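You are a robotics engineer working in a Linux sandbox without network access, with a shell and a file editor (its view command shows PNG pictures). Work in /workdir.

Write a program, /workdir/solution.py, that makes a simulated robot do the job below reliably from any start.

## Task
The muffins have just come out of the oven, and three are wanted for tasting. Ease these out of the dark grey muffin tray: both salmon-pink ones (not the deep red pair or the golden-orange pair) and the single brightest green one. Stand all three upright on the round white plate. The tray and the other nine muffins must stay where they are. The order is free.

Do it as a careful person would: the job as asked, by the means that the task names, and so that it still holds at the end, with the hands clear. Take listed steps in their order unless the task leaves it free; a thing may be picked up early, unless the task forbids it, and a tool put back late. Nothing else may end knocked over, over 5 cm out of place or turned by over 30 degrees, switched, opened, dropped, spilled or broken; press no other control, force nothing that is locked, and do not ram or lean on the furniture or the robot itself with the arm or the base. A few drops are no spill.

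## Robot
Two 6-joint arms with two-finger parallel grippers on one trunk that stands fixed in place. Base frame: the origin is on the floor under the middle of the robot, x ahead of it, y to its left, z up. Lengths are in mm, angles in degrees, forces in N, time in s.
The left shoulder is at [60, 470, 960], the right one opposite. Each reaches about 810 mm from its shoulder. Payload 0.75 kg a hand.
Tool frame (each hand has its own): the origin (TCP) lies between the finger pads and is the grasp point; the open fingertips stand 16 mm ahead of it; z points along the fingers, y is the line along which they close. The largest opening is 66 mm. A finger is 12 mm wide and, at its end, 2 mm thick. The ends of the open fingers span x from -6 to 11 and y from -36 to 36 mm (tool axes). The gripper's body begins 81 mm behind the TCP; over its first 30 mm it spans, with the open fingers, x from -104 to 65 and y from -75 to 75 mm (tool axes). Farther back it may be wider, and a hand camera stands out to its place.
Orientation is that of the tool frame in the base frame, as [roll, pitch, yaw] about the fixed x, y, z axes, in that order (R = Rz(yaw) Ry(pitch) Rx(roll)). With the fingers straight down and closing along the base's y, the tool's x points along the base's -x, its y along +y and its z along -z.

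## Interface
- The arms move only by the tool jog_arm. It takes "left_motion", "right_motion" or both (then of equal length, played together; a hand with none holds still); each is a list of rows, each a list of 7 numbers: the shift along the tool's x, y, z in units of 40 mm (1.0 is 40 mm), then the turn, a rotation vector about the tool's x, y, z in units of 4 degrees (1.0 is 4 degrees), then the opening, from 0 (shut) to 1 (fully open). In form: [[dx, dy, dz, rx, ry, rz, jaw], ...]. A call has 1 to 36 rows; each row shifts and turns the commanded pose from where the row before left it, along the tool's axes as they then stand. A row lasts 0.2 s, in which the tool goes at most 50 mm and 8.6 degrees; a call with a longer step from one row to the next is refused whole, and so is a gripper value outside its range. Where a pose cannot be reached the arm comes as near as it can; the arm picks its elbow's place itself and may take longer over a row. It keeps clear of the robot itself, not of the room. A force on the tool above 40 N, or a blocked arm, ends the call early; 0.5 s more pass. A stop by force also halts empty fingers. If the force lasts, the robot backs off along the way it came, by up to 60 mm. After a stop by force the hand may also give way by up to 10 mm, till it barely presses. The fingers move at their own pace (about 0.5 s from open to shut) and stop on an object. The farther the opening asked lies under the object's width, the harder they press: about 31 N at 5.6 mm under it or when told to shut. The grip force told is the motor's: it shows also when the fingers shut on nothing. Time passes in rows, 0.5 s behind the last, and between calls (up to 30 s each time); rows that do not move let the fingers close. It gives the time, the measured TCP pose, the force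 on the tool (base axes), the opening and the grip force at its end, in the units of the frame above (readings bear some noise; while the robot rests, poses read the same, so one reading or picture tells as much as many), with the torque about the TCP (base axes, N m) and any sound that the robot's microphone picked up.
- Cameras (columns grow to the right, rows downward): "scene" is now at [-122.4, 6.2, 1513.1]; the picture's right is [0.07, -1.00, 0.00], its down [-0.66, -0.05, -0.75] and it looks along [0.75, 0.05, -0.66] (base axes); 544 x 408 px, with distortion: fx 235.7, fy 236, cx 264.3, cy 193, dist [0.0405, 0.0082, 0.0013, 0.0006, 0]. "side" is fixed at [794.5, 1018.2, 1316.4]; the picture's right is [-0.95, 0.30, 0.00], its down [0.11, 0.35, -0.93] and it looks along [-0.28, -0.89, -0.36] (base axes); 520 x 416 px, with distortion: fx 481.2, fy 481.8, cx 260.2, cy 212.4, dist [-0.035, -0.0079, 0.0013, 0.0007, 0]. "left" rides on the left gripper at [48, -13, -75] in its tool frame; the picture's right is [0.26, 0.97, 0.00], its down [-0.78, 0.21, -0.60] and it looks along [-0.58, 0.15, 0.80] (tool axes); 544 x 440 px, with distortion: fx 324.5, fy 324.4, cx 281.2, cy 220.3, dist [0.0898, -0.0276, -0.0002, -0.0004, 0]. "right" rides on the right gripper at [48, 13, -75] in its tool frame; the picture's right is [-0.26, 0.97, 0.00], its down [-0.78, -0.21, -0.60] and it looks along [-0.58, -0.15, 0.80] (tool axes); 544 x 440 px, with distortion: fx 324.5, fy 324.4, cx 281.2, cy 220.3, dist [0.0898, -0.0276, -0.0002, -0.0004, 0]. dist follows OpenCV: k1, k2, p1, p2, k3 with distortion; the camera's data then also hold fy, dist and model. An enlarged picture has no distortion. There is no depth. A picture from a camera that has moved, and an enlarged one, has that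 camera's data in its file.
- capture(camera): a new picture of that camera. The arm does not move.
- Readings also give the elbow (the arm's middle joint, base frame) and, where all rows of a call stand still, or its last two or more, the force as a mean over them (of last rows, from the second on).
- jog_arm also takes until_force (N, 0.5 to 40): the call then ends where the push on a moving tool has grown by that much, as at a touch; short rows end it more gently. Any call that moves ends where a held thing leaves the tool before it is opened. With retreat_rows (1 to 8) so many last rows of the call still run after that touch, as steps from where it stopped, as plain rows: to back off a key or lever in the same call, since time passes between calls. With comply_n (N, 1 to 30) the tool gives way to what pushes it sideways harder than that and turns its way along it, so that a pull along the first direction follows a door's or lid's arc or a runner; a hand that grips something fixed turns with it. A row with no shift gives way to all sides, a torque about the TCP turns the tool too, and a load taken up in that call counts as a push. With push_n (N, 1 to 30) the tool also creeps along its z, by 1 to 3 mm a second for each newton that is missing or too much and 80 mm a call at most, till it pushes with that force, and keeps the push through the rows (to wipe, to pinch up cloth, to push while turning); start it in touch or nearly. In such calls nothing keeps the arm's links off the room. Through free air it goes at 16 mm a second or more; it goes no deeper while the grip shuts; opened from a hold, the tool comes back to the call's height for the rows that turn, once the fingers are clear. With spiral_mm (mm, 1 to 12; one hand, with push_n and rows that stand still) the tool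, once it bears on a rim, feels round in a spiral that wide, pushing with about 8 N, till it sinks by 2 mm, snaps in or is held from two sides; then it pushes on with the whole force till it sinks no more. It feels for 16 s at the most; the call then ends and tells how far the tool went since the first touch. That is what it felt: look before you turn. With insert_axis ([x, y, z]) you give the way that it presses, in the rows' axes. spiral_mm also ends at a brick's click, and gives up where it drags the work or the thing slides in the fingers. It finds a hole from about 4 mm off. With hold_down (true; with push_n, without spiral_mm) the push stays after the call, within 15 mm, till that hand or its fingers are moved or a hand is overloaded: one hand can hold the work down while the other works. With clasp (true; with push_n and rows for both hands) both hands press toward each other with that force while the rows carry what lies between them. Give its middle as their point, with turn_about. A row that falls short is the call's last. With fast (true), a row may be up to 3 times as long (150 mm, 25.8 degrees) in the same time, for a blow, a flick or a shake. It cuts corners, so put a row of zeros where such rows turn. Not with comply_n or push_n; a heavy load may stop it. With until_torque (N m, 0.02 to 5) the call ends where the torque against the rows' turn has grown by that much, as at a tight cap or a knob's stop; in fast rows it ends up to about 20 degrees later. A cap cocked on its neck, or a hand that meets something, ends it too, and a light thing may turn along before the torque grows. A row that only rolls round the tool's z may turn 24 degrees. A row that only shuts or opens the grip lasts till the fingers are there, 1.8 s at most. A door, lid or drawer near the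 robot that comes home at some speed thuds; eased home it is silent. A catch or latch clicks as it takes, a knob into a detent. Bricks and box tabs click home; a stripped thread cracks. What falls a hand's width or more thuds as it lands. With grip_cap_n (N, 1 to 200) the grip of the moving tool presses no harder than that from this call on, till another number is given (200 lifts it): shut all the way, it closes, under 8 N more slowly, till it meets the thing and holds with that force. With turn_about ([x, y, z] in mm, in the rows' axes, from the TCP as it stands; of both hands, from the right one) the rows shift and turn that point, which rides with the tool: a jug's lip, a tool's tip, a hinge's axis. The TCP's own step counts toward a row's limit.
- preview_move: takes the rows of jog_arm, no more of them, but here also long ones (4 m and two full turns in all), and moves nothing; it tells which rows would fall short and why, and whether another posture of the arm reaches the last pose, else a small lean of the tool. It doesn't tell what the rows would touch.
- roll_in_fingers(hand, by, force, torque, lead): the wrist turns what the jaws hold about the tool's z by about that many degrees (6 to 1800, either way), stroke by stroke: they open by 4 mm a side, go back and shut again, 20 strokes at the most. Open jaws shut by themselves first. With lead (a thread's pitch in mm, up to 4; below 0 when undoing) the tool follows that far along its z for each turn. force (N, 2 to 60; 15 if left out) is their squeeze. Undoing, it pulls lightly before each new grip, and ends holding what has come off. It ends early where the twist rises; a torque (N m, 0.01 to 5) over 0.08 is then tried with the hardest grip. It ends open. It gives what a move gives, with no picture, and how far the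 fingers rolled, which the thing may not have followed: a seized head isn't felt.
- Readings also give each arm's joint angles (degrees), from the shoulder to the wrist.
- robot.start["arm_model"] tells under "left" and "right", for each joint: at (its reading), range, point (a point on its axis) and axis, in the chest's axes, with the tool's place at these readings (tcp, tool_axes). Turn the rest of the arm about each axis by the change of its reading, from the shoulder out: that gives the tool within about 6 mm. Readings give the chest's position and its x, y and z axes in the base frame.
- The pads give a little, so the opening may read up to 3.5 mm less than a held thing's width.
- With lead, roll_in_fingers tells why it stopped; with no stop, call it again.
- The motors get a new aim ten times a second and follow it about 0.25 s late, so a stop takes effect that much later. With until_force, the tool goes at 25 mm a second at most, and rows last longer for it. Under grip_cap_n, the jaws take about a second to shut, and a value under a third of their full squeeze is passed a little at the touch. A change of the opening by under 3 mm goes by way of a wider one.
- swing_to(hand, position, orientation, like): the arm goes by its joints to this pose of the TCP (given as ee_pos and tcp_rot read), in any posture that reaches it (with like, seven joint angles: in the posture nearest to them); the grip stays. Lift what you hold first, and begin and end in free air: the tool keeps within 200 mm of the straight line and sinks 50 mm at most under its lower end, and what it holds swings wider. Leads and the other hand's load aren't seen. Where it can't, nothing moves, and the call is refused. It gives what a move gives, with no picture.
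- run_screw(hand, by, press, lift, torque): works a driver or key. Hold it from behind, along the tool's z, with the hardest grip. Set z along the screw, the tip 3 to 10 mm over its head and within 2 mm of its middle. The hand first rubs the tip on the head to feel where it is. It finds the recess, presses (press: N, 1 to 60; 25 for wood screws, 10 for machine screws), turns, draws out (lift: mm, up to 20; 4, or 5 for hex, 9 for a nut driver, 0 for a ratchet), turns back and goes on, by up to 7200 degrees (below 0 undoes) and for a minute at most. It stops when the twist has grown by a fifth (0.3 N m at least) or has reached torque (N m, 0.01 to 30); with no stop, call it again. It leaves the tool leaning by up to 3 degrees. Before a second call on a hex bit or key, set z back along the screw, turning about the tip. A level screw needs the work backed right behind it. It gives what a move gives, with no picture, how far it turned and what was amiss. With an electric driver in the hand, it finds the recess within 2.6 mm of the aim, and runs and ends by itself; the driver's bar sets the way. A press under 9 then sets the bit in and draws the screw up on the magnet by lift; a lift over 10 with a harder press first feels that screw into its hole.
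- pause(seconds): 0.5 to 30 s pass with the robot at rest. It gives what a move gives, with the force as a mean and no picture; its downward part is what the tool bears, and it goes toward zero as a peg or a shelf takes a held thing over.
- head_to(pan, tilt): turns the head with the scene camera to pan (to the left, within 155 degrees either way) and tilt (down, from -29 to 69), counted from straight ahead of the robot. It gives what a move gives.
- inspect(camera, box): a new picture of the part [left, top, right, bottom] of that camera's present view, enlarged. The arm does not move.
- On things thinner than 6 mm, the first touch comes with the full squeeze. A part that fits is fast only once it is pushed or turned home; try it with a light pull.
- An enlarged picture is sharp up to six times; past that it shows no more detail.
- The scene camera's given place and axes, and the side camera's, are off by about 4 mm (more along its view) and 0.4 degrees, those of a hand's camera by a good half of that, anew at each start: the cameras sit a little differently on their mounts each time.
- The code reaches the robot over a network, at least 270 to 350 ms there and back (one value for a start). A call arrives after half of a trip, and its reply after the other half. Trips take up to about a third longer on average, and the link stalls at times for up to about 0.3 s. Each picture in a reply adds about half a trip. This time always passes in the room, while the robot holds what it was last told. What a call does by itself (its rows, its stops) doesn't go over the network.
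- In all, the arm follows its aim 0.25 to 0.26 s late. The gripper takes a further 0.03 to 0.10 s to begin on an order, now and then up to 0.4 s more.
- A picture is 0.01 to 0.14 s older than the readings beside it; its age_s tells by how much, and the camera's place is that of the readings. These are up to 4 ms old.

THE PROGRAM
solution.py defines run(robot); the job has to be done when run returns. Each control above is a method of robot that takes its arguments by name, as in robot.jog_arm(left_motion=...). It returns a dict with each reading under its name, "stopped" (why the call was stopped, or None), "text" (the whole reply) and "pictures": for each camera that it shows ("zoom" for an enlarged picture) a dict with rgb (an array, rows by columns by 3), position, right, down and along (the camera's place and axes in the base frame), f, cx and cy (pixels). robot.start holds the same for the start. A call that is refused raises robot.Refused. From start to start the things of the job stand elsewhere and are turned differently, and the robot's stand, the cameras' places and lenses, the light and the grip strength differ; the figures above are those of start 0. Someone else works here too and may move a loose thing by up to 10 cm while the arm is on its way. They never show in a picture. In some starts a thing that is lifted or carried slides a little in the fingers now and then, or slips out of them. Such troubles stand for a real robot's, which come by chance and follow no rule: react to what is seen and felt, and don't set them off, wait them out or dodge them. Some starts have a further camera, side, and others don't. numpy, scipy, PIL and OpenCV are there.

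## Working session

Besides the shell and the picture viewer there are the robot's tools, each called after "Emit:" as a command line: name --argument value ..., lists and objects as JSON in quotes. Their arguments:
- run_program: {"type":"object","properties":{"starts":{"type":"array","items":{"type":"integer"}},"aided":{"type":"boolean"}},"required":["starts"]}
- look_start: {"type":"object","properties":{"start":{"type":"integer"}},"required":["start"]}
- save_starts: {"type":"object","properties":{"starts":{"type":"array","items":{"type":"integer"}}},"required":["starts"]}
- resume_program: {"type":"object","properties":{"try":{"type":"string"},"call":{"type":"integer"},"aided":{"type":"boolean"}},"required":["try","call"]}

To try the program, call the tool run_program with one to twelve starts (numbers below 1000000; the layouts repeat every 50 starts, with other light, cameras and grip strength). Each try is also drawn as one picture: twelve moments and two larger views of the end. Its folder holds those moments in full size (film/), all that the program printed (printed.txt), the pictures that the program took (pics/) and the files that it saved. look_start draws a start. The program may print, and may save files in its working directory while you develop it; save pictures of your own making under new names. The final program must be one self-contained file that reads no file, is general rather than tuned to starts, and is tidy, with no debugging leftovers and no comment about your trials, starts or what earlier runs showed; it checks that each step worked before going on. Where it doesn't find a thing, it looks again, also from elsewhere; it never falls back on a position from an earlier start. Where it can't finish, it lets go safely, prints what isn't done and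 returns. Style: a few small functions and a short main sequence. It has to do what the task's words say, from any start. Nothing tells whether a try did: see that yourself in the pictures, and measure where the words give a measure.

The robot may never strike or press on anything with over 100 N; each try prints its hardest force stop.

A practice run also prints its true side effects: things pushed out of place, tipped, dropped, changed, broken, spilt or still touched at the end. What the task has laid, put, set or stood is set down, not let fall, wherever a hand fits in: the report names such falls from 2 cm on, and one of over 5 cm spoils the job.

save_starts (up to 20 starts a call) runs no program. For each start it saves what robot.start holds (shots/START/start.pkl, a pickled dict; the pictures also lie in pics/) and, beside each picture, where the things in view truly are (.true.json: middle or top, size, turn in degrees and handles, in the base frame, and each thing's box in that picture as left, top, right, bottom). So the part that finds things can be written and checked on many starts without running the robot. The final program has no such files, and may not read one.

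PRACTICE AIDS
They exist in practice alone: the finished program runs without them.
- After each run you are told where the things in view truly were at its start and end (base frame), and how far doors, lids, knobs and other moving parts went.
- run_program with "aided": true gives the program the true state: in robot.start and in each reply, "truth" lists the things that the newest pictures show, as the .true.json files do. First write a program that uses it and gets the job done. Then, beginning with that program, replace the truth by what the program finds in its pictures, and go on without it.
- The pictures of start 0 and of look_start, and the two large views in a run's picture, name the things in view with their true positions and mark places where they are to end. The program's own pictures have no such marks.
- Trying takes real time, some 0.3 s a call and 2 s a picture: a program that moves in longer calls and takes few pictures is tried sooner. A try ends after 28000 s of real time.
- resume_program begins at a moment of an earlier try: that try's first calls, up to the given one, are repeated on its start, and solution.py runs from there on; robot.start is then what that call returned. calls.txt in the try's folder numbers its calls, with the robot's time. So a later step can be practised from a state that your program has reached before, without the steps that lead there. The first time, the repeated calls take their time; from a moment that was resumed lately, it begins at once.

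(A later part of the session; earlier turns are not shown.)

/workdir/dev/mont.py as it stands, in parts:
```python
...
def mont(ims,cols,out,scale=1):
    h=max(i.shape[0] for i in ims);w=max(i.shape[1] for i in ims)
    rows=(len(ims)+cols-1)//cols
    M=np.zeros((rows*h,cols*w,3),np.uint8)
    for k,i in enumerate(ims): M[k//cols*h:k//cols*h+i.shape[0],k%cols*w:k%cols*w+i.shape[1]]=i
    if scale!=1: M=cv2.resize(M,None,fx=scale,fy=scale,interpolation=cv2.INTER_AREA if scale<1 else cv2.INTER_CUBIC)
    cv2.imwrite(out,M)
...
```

```bash
cd /workdir && ls -la . dev runs && cat dev/core.py && cat dev/e6.py
```

```text
.:
total 36
drwxr-xr-x  7 agent agent 4096 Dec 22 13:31 .
drwxr-xr-x 22 root  root  4096 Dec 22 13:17 ..
drwxr-xr-x  2 agent agent 4096 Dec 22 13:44 dev
drwxr-xr-x  2 agent agent 4096 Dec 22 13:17 pics
drwxr-xr-x 16 agent agent 4096 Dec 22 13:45 runs
drwxr-xr-x 42 agent agent 4096 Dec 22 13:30 shots
-rw-r--r--  1 agent agent 6087 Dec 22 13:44 solution.py
drwxr-xr-x  3 agent agent 4096 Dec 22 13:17 start0

dev:
total 5960
drwxr-xr-x 2 agent agent    4096 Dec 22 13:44 .
drwxr-xr-x 7 agent agent    4096 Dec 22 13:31 ..
-rw-r--r-- 1 agent agent     461 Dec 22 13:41 a1.py
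-rw-r--r-- 1 agent agent    1076 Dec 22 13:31 base.py
-rw-r--r-- 1 agent agent    4094 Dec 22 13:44 core.py
-rw-r--r-- 1 agent agent    1376 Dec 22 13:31 e1.py
-rw-r--r-- 1 agent agent    1082 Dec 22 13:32 e2.py
-rw-r--r-- 1 agent agent    2566 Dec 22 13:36 e3.py
-rw-r--r-- 1 agent agent    1047 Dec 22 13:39 e4.py
-rw-r--r-- 1 agent agent     989 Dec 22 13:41 e5.py
-rw-r--r-- 1 agent agent    1993 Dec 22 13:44 e6.py
-rw-r--r-- 1 agent agent     485 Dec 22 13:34 f1.py
-rw-r--r-- 1 agent agent    1658 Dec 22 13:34 f2.py
-rw-r--r-- 1 agent agent    2521 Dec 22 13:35 f3.py
-rw-r--r-- 1 agent agent     845 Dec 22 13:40 kin.py
-rw-r--r-- 1 agent agent 3002758 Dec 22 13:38 m1.png
-rw-r--r-- 1 agent agent 3017501 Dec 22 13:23 m2.png
-rw-r--r-- 1 agent agent     653 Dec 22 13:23 mont.py
-rw-r--r-- 1 agent agent     952 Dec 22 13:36 t1.py
-rw-r--r-- 1 agent agent    6302 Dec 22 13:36 vis.py

runs:
total 64
drwxr-xr-x 16 agent agent 4096 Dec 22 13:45 .
drwxr-xr-x  7 agent agent 4096 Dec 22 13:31 ..
drwxr-xr-x  3 agent agent 4096 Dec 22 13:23 002_start1
drwxr-xr-x  4 agent agent 4096 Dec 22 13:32 004_start7
drwxr-xr-x  4 agent agent 4096 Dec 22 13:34 005_start7
drwxr-xr-x  4 agent agent 4096 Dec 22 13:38 006_start7
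drwxr-xr-x  4 agent agent 4096 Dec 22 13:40 007_start0
drwxr-xr-x  4 agent agent 4096 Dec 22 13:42 008_start0
drwxr-xr-x  4 agent agent 4096 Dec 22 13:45 009_start0
drwxr-xr-x  4 agent agent 4096 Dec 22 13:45 009_start13
drwxr-xr-x  4 agent agent 4096 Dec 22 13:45 009_start15
drwxr-xr-x  4 agent agent 4096 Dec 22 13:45 009_start17
drwxr-xr-x  4 agent agent 4096 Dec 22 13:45 009_start2
drwxr-xr-x  4 agent agent 4096 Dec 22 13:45 009_start32
drwxr-xr-x  4 agent agent 4096 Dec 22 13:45 009_start6
drwxr-xr-x  4 agent agent 4096 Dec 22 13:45 009_start9
"""Ease both salmon-pink muffins and the brightest green one out of the tray onto the plate."""
import cv2
import numpy as np
from scipy.ndimage import map_coordinates
from scipy.spatial.transform import Rotation

UP = np.array([0, 0, 1.0])
OPEN = 66.0
TIP = np.array([3.2, 0, 15.7])
FINGER = np.array([(14.4, 46.1, -13), (7.9, 35.5, 15.7), (7.9, 32.9, 15.7),
                   (-1.6, 32.9, 15.7), (-11.2, 35.3, -13)])
JOINTS = [0, 1, 3, 4, 5, 6]


def unit(v):
    return v / np.linalg.norm(v, axis=-1, keepdims=True)


def turn(vector):
    return Rotation.from_rotvec(vector).as_matrix()


def turn_between(a, b):
    return Rotation.from_matrix(b @ a.T).as_rotvec()


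class Arm:
    def __init__(self, robot, side):
        self.robot, self.side, self.reading = robot, side, robot.start
        self.model = robot.start["arm_model"][side]
        self.shoulder = np.add(robot.start["chest position"], self.model["point"][1])
        self.skew = np.eye(3)
        self.lead = np.zeros(6)
        self.width = OPEN

    def read(self, name):
        return np.array(self.reading[f"{self.side}_{name}"], float)

    def pose(self):
        axes = Rotation.from_euler("xyz", self.read("tcp_rot"), degrees=True).as_matrix() @ self.skew
        return self.read("ee_pos") + axes @ TIP, axes

    def forward(self, angles):
        rot, shift, axes, points = np.eye(3), np.array(self.reading["chest position"], float), [], []
        for j, angle in zip(JOINTS, angles):
            axes.append(rot @ self.model["axis"][j])
            points.append(rot @ self.model["point"][j] + shift)
            step = turn(axes[-1] * np.radians(angle - self.model["at"][j]))
            rot, shift = step @ rot, step @ (shift - points[-1]) + points[-1]
        tool = rot @ Rotation.from_matrix(np.transpose(self.model["tool_axes"])).as_matrix()
        tcp = rot @ self.model["tcp"] + shift
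        return tcp, tool, np.hstack([np.cross(axes, tcp - points), 200 * np.array(axes)]).T

    def inverse(self, tcp, tool, angles):
        for _ in range(8):
            p, rot, jac = self.forward(angles)
            miss = np.r_[tcp - p, 200 * turn_between(rot, tool)]
            angles = angles + np.degrees(np.linalg.solve(jac.T @ jac + 25 * np.eye(6), jac.T @ miss))
        return angles

    def play(self, tcp):
        reach = np.linalg.norm((tcp - self.shoulder)[:2])
        return -np.array([0.12, 0.0033 * reach, 0.7, 0.05, 0.2, 0.15]), np.array([0.12, 0.2, 0.2, 0.05, 0.2, 0.15])

    def move(self, tip, axes=None, width=None, step=25):
        here, now = self.pose()
        axes = now if axes is None else axes
        self.width = self.width if width is None else width
        angles = self.read("joint angles")[JOINTS]
        tcp, tool, _ = self.forward(angles)
        shift, swing = tip - here - (axes - now) @ TIP, turn_between(now, axes)
        count = int(max(np.linalg.norm(shift) / step, np.linalg.norm(swing) / 0.1)) + 1
        aim, rows = self.forward(angles + self.lead), []
        for part in np.linspace(0, 1, count + 1)[1:]:
            ahead = self.inverse(tcp + part * shift, turn(part * swing) @ tool, angles)
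            self.lead = np.clip(self.lead + 12 * (ahead - angles), *self.play(tcp + part * shift))
            angles, last, aim = ahead, aim, self.forward(ahead + self.lead)
            row = np.r_[last[1].T @ (aim[0] - last[0]) / 40, np.degrees(last[1].T @ turn_between(last[1], aim[1])) / 4]
            split = int(max(np.linalg.norm(row[:3]) / 1.2, np.linalg.norm(row[3:]) / 2.1)) + 1
            rows += [[*(row / split).tolist(), self.width / OPEN]] * split
        for first in range(0, len(rows), 36):
            self.reading = self.robot.jog_arm(**{f"{self.side}_motion": rows[first:first + 36]})
            if self.reading["stopped"]:
                break
        self.lead = np.clip(angles + self.lead - self.read("joint angles")[JOINTS], *self.play(self.read("ee_pos")))

    def facing(self, point, tilt):
        x, y, _ = point - self.shoulder
        return Rotation.from_euler("ZY", [np.arctan2(y, x), np.radians(180 - tilt)]).as_matrix()
import pickle
def run(robot):
    np.set_printoptions(precision=1,suppress=True,linewidth=200,floatmode='fixed',sign=' ')
    log=[]
    L,Rr=Arm(robot,'left'),Arm(robot,'right')
    def go(a,p,R,**k):
        p=np.array(p,float); a.move(p,R,**k); x,Q=a.pose()
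        print(p,'err',x-p,np.degrees(turn_between(R,Q)),'lead',a.lead,a.read('contact_force'),a.reading['stopped'],[l for l in a.reading['text'].split('\n') if 'reach' in l])
    def cap(tag,c='left',box=None):
        r=robot.capture(camera=c) if box is None else robot.inspect(camera=c,box=box)
        log.append(dict(tag=tag,pic=list(r['pictures'].values())[0],reading={k:v for k,v in L.reading.items() if k!='pictures'},truth=r.get('truth'))); return log[-1]['pic']
    things=robot.start['truth']
    g=[np.array(t['centre']) for t in things if t['name']=='bright green muffin'][0]
    plate=[np.array(t['top']) for t in things if t['name']=='plate'][0]
    p=Rr.shoulder+[240,0,190]; go(Rr,p,Rr.facing(p,0))
    p=L.shoulder+[260,0,190]; go(L,p,L.facing(p,10))
    p=L.shoulder+[130,225,190]; go(L,p,L.facing(p,10))
    robot.head_to(pan=20,tilt=38); pic=cap('scene','scene')
    def box(c,half):
        X=c+half*np.array([[1,1,0],[1,-1,0],[-1,1,0],[-1,-1,0]]); Y=(X-pic['position'])@np.c_[pic['right'],pic['down'],pic['along']]
        uv=Y[:,:2]/Y[:,2:]*pic['f']+[pic['cx'],pic['cy']]; return [int(v) for v in np.r_[uv.min(0),uv.max(0)]]
    cap('tray','scene',box(g+[0,42,0],200)); cap('plate','scene',box(plate,150))
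    p=L.shoulder+[280,0,170]; go(L,p,L.facing(p,10))
    out=unit((plate-L.shoulder)*[1,1,0])
    p=plate-out*150+[0,0,190]; go(L,p,L.facing(p,15)); cap('hplate')
    p=L.shoulder+[330,0,140]; go(L,p,L.facing(p,15))
    m=g+[-83,-3,6]; out=unit((m-L.shoulder)*[1,1,0]); t=15 if m[0]<600 else 35
    go(L,m-out*50+[0,0,70],L.facing(m,t)); cap('htray')
    for d in ([0,0,45],[-3,0,45],[0,2,40],[-1,0,35],[2,-2,35],[-40,0,35],[-40,0,60]): go(L,m+d,L.facing(m,t))
    pickle.dump(log,open('log.pkl','wb'))
```

```bash
cd /workdir && cat dev/base.py dev/vis.py dev/mont.py dev/e3.py
```

```text
import numpy as np, cv2, pickle
from scipy.spatial.transform import Rotation as Rot
def rot_of(rpy): return Rot.from_euler('xyz',rpy,degrees=True).as_matrix()
def rpy_of(R): return Rot.from_matrix(R).as_euler('xyz',degrees=True)
DOWN=np.diag([-1.,1,-1])
def tool_rot(yaw,tilt,spin=0):
    return Rot.from_euler('ZY',[yaw,-tilt],degrees=True).as_matrix()@DOWN@Rot.from_euler('z',spin,degrees=True).as_matrix()
def pose(r,h='left'): return np.array(r[h+'_ee_pos'],float),rot_of(r[h+'_tcp_rot'])
def rows_between(p0,R0,p1,R1,jaw,step=30,turn=6):
    rv=Rot.from_matrix(R0.T@R1).as_rotvec(degrees=True)
    n=int(max(1,np.ceil(np.linalg.norm(p1-p0)/step),np.ceil(np.linalg.norm(rv)/turn)))
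    rows=[];R=R0
    for i in range(n):
        rows.append([*map(float,R.T@(p1-p0)/n/40),*map(float,rv/n/4),float(jaw)])
        R=R@Rot.from_rotvec(rv/n,degrees=True).as_matrix()
    return rows
def show(tag,r,h='left'):
    print(tag,'t',r['time_s'],r[h+'_ee_pos'],r[h+'_tcp_rot'],'F',r[h+'_contact_force'],'w',r[h+'_width'],'g',r[h+'_grip_force'],'q',r[h+'_joint angles'],r['stopped'])
from scipy.ndimage import map_coordinates
CAM_POS=np.array([47.71,-12.55,-75.65]); CAM_ROT=rot_of([-36.63,-0.01,75.16])
FINGER=np.array([(14.4,46.1,-13),(7.9,35.5,15.7),(7.9,32.9,15.7),(-1.6,32.9,15.7),(-11.2,35.3,-13)])
TIP=np.array([3.2,0,15.7])
def project(pic,Y):
    n=Y[...,:2]/np.maximum(Y[...,2:],1); r2=np.minimum((n**2).sum(-1,keepdims=True),2)
    k=pic.get('dist',[0,0])
    return n*(1+k[0]*r2+k[1]*r2*r2)*[pic['f'],pic.get('fy',pic['f'])]+[pic['cx'],pic['cy']]
def at(g,uv): return map_coordinates(g,[uv[...,1],uv[...,0]],order=1,mode='nearest')
def unit(v): return v/np.linalg.norm(v,axis=-1,keepdims=True)
def calibrate(pic):
    X=[];N=[]
    for s in(-1,1):
        for a,b in((0,1),(2,3),(3,4)):
            x=np.linspace(FINGER[a],FINGER[b],16)[2:-2]*[1,s,1]
            d=unit(np.gradient(project(pic,(x-CAM_POS)@CAM_ROT),axis=0))
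            X.append(x);N.append(s*np.c_[-d[:,1],d[:,0]])
    X,N=np.vstack(X),np.vstack(N)
    g=cv2.GaussianBlur(pic['rgb'].astype(np.float32).mean(2),(0,0),0.8)+10
    pos=CAM_POS
    for span,reach in((8,2.5),(1.2,1)):
        u=np.linspace(-span,span,21)
        c=pos+np.stack(np.meshgrid(u,u,1.6*u),-1).reshape(-1,3)@CAM_ROT.T
        uv=project(pic,(X-c[:,None])@CAM_ROT)
        sc=np.clip((at(g,uv+reach*N)-at(g,uv-reach*N))/(at(g,uv+5*N)+at(g,uv-5*N)),-.6,.6).mean(1)
        pos=c[sc.argmax()]
    return pos,sc.max()
def finger_mask(pic,cam,width):
    m=np.zeros(pic['rgb'].shape[:2],np.uint8)
    ends=np.array([(7.9,35.5,15.7),(7.9,32.9,15.7),(-1.6,32.9,15.7),(-1.6,35.5,15.7)])
    roots=np.array([(14.4,46.1,-13),(14.4,35.3,-13),(-11.2,35.3,-13),(-11.2,46.1,-13)])
    for s in(-1,1):
        X=(np.vstack([ends+k*(roots-ends) for k in (0,1,2,2.7)])-[0,33-width/2,0])*[1,s,1]
        cv2.fillConvexPoly(m,cv2.convexHull(project(pic,(X-cam)@CAM_ROT).round().astype(np.int32)),1)
    m[[0,-1]]=1;m[:,[0,-1]]=1
    return cv2.dilate(m,np.ones((7,7),np.uint8))
def dome_outline(c,r,eye,h=11.,n=40):
    S=np.array([1,1,r/h]); v=(eye-c)*S; d=np.linalg.norm(v); u=v/d
    e1=unit(np.cross(u,[0,0,1.])); e2=np.cross(u,e1); a=np.arange(n)[:,None]*2*np.pi/n
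    T=r*r/d*u+r*np.sqrt(1-r*r/d/d)*(np.cos(a)*e1+np.sin(a)*e2)
    low=T[:,2]<0; T[low]=r*unit(T[low]*[1,1,0])
    return T/S
def fit_tray(pic,eye,R,centres,hidden,reaches=(8,5,3,2),h=11.,r0=30.,draw=None):
    rgb=cv2.GaussianBlur(pic['rgb'].astype(np.float32),(0,0),1.0)
    g=rgb[...,:2].max(2)-0.6*rgb[...,2]
    n=len(centres); off=np.zeros((n,3))
    for reach in reaches:
        A=[];b=[];pts=[];who=[]
        for i,c in enumerate(centres):
            c=c+[off[i,0],off[i,1],0]; r=r0+off[i,2]
            T=dome_outline(c,r,eye,h); X=c+T
            Y=(X-eye)@R
            if Y[:,2].min()<30: continue
            uv=project(pic,Y); t=unit(np.roll(uv,-1,0)-np.roll(uv,1,0)); N=np.c_[t[:,1],-t[:,0]]
            N*=np.sign(((uv-uv.mean(0))*N).sum())
            px=pic['f']/Y[:,2].mean(); o=np.linspace(-1,1,41)*max(reach*px,3)
            P=uv[:,None]+o[:,None]*N[:,None]
            fall=at(g,P-1.5*N[:,None])-at(g,P+1.5*N[:,None]); k=fall.argmax(1)
            ok=(at(hidden,P).max(1)==0)&(fall.max(1)>6)&(k>0)&(k<40)
            G=np.stack([((project(pic,(X+e*.01-eye)@R)-uv)*N).sum(1)/.01 for e in np.eye(3)],1)
            J=np.zeros((len(X),6+3*n)); J[:,:3]=-G; J[:,3:6]=-np.cross(X-eye,G); J[:,6+3*i:8+3*i]=G[:,:2]; J[:,8+3*i]=(G*T*[1,1,0]).sum(1)/r
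            sig=max(.7,.4*px)
            A.append(J[ok]/sig);b.append(o[k][ok]/sig);pts.append((uv+o[k][:,None]*N)[ok]);who+=[i]*ok.sum()
            if draw is not None and reach==reaches[-1]: cv2.polylines(draw,[(uv*16).astype(np.int32)],True,(0,255,255),1,cv2.LINE_AA,4)
        A=np.vstack(A);b=np.concatenate(b)
        prior=np.r_[np.full(3,1/30),np.full(3,1/.1),np.tile([1/.25,1/.25,1/.5],n)]; x0=np.r_[np.zeros(6),-off.ravel()]
        w=np.ones(len(b))
        for _ in range(6):
            x=np.linalg.solve(A.T@(A*w[:,None])+np.diag(prior**2),A.T@(w*b)+prior**2*x0); e=A@x-b; w=1/(1+(e/1.5)**2)
        eye=eye+x[:3];R=Rot.from_rotvec(x[3:6]).as_matrix()@R;off=off+x[6:].reshape(-1,3)
    if draw is not None:
        for p,ee in zip(np.vstack(pts),e): cv2.circle(draw,tuple(p.round().astype(int)),1,(255,0,255) if abs(ee)<2 else (0,0,255),-1)
    return eye,R,off,np.bincount(np.array(who)[abs(e)<2],minlength=n),np.median(abs(e))
GRID7=np.array([(580,505),(578,587),(575,671),(571,755),(664,507),(661,590),(658,674),(654,757),(748,510),(745,593),(742,677),(738,760)],float)
def rays(pic,uv):
    K=np.array([[pic['f'],0,pic['cx']],[0,pic.get('fy',pic['f']),pic['cy']],[0,0,1]])
    n=cv2.undistortPoints(np.array(uv,float).reshape(-1,1,2),K,np.array(pic.get('dist',np.zeros(5)),float)).reshape(-1,2)
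    return np.c_[n,np.ones(len(n))]
def blobs(pic,hidden):
    rgb=cv2.GaussianBlur(pic['rgb'].astype(np.float32),(0,0),1.2); top=rgb[...,:2].max(2)
    m=((top-rgb[...,2]>0.08*top)&(top>70)|(rgb.min(2)>215)).astype(np.uint8)
    m=cv2.morphologyEx(m,cv2.MORPH_OPEN,cv2.getStructuringElement(cv2.MORPH_ELLIPSE,(7,7)))
    out=[]
    for c in cv2.findContours(m,cv2.RETR_EXTERNAL,cv2.CHAIN_APPROX_NONE)[0]:
        if cv2.contourArea(c)<150 or hidden[c[:,0,1],c[:,0,0]].mean()>.2: continue
        (u,v),(a,b),_=cv2.fitEllipse(c)
        if abs(cv2.contourArea(c)/(a*b*np.pi/4)-1)<.08 and a>.3*b: out.append((u,v))
    return np.array(out)
def coarse(pic,eye,R,centres,hidden):
    uv=blobs(pic,hidden); d=unit(rays(pic,uv)@R.T); m=unit(centres+[0,0,3]-eye); best=None
    for a in d:
        for b in m:
            ax=np.cross(a,b)
            if np.linalg.norm(ax)>.3: continue
            Q=Rot.from_rotvec(ax).as_matrix(); E=np.linalg.norm((d@Q.T)[:,None]-m,axis=2)*np.linalg.norm(centres-eye,axis=1)
            sc=np.exp(-(E.min(1)/15)**2).sum()-4*np.linalg.norm(ax)
            if best is None or sc>best[0]: best=(sc,Q,E)
    _,Q,E=best; ok=E.min(1)<20; j=E.argmin(1)[ok]
    from scipy.optimize import least_squares
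    f=lambda x:np.r_[(project(pic,(centres[j]+[0,0,3]-eye-x[:3])@Rot.from_rotvec(x[3:]).as_matrix()@R)-uv[ok]).ravel()/3,x[:3]/15,x[3:]/.07]
    x=least_squares(f,np.zeros(6),loss='soft_l1').x
    return eye+x[:3],Rot.from_rotvec(x[3:]).as_matrix()@R
def cam_of(pic): return np.array(pic['position']),Rot.from_matrix(np.c_[pic['right'],pic['down'],pic['along']]).as_matrix()
import sys,cv2,numpy as np
def mont(ims,cols,out,scale=1):
    h=max(i.shape[0] for i in ims);w=max(i.shape[1] for i in ims)
    rows=(len(ims)+cols-1)//cols
    M=np.zeros((rows*h,cols*w,3),np.uint8)
    for k,i in enumerate(ims): M[k//cols*h:k//cols*h+i.shape[0],k%cols*w:k%cols*w+i.shape[1]]=i
    if scale!=1: M=cv2.resize(M,None,fx=scale,fy=scale,interpolation=cv2.INTER_AREA if scale<1 else cv2.INTER_CUBIC)
    cv2.imwrite(out,M)
if __name__=='__main__':
    ims=[]
    for f in sys.argv[4:]:
        i=cv2.imread(f); cv2.putText(i,f[-34:],(3,14),0,0.45,(0,255,255),1); ims.append(i)
    mont(ims,int(sys.argv[2]),sys.argv[1],float(sys.argv[3]))
def run(robot):
    np.set_printoptions(precision=1,suppress=True,linewidth=200)
    r=robot.start
    things=r['truth']['things'] if isinstance(r['truth'],dict) else r['truth']
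    g=[np.array(t['centre']) for t in things if t['name']=='bright green muffin'][0]
    plate=[np.array(t['top']) for t in things if t['name']=='plate'][0]
    C=np.c_[GRID7+g[:2]-GRID7[5],np.full(12,938.)]
    log=[]; S=dict(r=r,jaw=1)
    def shift(d,Q=np.eye(3),jaw=None,step=30,hold=0,**k):
        p,R=pose(S['r'])
        if jaw is not None: S['jaw']=jaw
        S['r']=robot.jog_arm(left_motion=rows_between(p,R,p+np.array(d,float),Q@R,S['jaw'],step)+[[0]*6+[S['jaw']]]*hold,**k); log.append(S['r'])
    def go(p1,R1,**k):
        p,R=pose(S['r']); shift(p1-p,R1@R.T,**k)
    def cap():
        x=robot.capture(camera='left'); log.append(x); S['truth']=x['truth']; return x['pictures']['left']
    def look(first=False):
        pic=cap(); eye,R=cam_of(pic); hid=finger_mask(pic,cam,S['r']['left_width'])
        if first: e1,R1=coarse(pic,eye,R,C,hid)
        else: e1,R1=eye+R@S['dp'],R@S['dR']
        e2,R2,off,cnt,res=fit_tray(pic,e1,R1,C,hid)
        S['dp'],S['dR']=R.T@(e2-eye),R.T@R2
        Rt=R2@CAM_ROT.T; tip=e2+Rt@(TIP-cam); p,Rr=pose(S['r'])
        print('tip',tip-C[i],'read',p+Rr@TIP-C[i],'rot',Rot.from_matrix(Rt@R0.T).as_rotvec(degrees=True),'F',S['r']['left_contact_force'],'w',S['r']['left_width'],S['r']['left_grip_force'],off[i],S['r']['stopped'],tr())
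        return tip,Rt
    def tr():
        T=S['truth']['things'] if isinstance(S['truth'],dict) else S['truth']
        t=min([t for t in T if 'muffin' in t['name'] and 'corners' in t],key=lambda t:np.linalg.norm(np.array(t['centre'])[:2]-C[i,:2]))
        return t['centre'],t['top_z'],[c[2] for c in t['corners']]
    def side():
        pic=robot.start['pictures']['side']; e,R=cam_of(pic); u,v=project(pic,(C[i]+[0,0,10]-e)@R)
        log.append(robot.inspect(camera='side',box=[int(u-45),int(v-36),int(u+45),int(v+36)]))
    go(plate+[20,60,150],tool_rot(-20,0)); cam,sc=calibrate(cap()); print(cam,sc,(cam-CAM_POS)@CAM_ROT)
    i=1; R0=tool_rot(13,5)
    go(np.array([440,560,1100]),R0)
    go(C[i]+[-20,0,70],R0)
    tip,Rt=look(True)
    for z in (30,18,10,5):
        Q=R0@Rt.T
        shift(C[i]+[0,0,z]-tip-(R0-Rt)@TIP,Q); tip,Rt=look()
    side()
    for k in range(6):
        shift([0,0,-3]); look()
    side()
    shift([0,0,0],jaw=0,hold=6,grip_cap_n=6); look(); side()
    for k in range(3):
        shift([0,0,15],step=5); look()
    side()
    pickle.dump(log,open('log.pkl','wb'))
```

```bash
cd /workdir && cat > dev/v1.py <<'E'
import pickle,sys,cv2,numpy as np
sys.path.insert(0,'dev')
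from mont import mont
for nm,ss in (('m1',(0,2,9,15)),('m2',(13,6,17,32))):
    ims=[]
    for s in ss:
        log=pickle.load(open(f'runs/009_start{s}/log.pkl','rb'))
        for l in log:
            im=l['pic']['rgb'][...,::-1].copy()
            print(s,l['tag'],im.shape,l['pic']['f'])
            k=min(544/im.shape[1],440/im.shape[0]); im=cv2.resize(im,None,fx=k,fy=k)
            cv2.putText(im,f"{s} {l['tag']}",(3,14),0,0.5,(0,255,255),1); ims.append(im)
    mont(ims,5,f'dev/{nm}.png',0.72)
E
python3 dev/v1.py | head -12
```

```text
0 scene (408, 544, 3) 235.7
0 tray (410, 544, 3) 1152.9
0 plate (410, 544, 3) 1230.8
0 hplate (440, 544, 3) 324.5
0 htray (440, 544, 3) 324.5
2 scene (408, 544, 3) 220.4
2 tray (410, 544, 3) 1080.8
2 plate (410, 544, 3) 1177.9
2 hplate (440, 544, 3) 324.5
2 htray (440, 544, 3) 324.5
9 scene (408, 544, 3) 237.5
9 tray (410, 544, 3) 980.1
```

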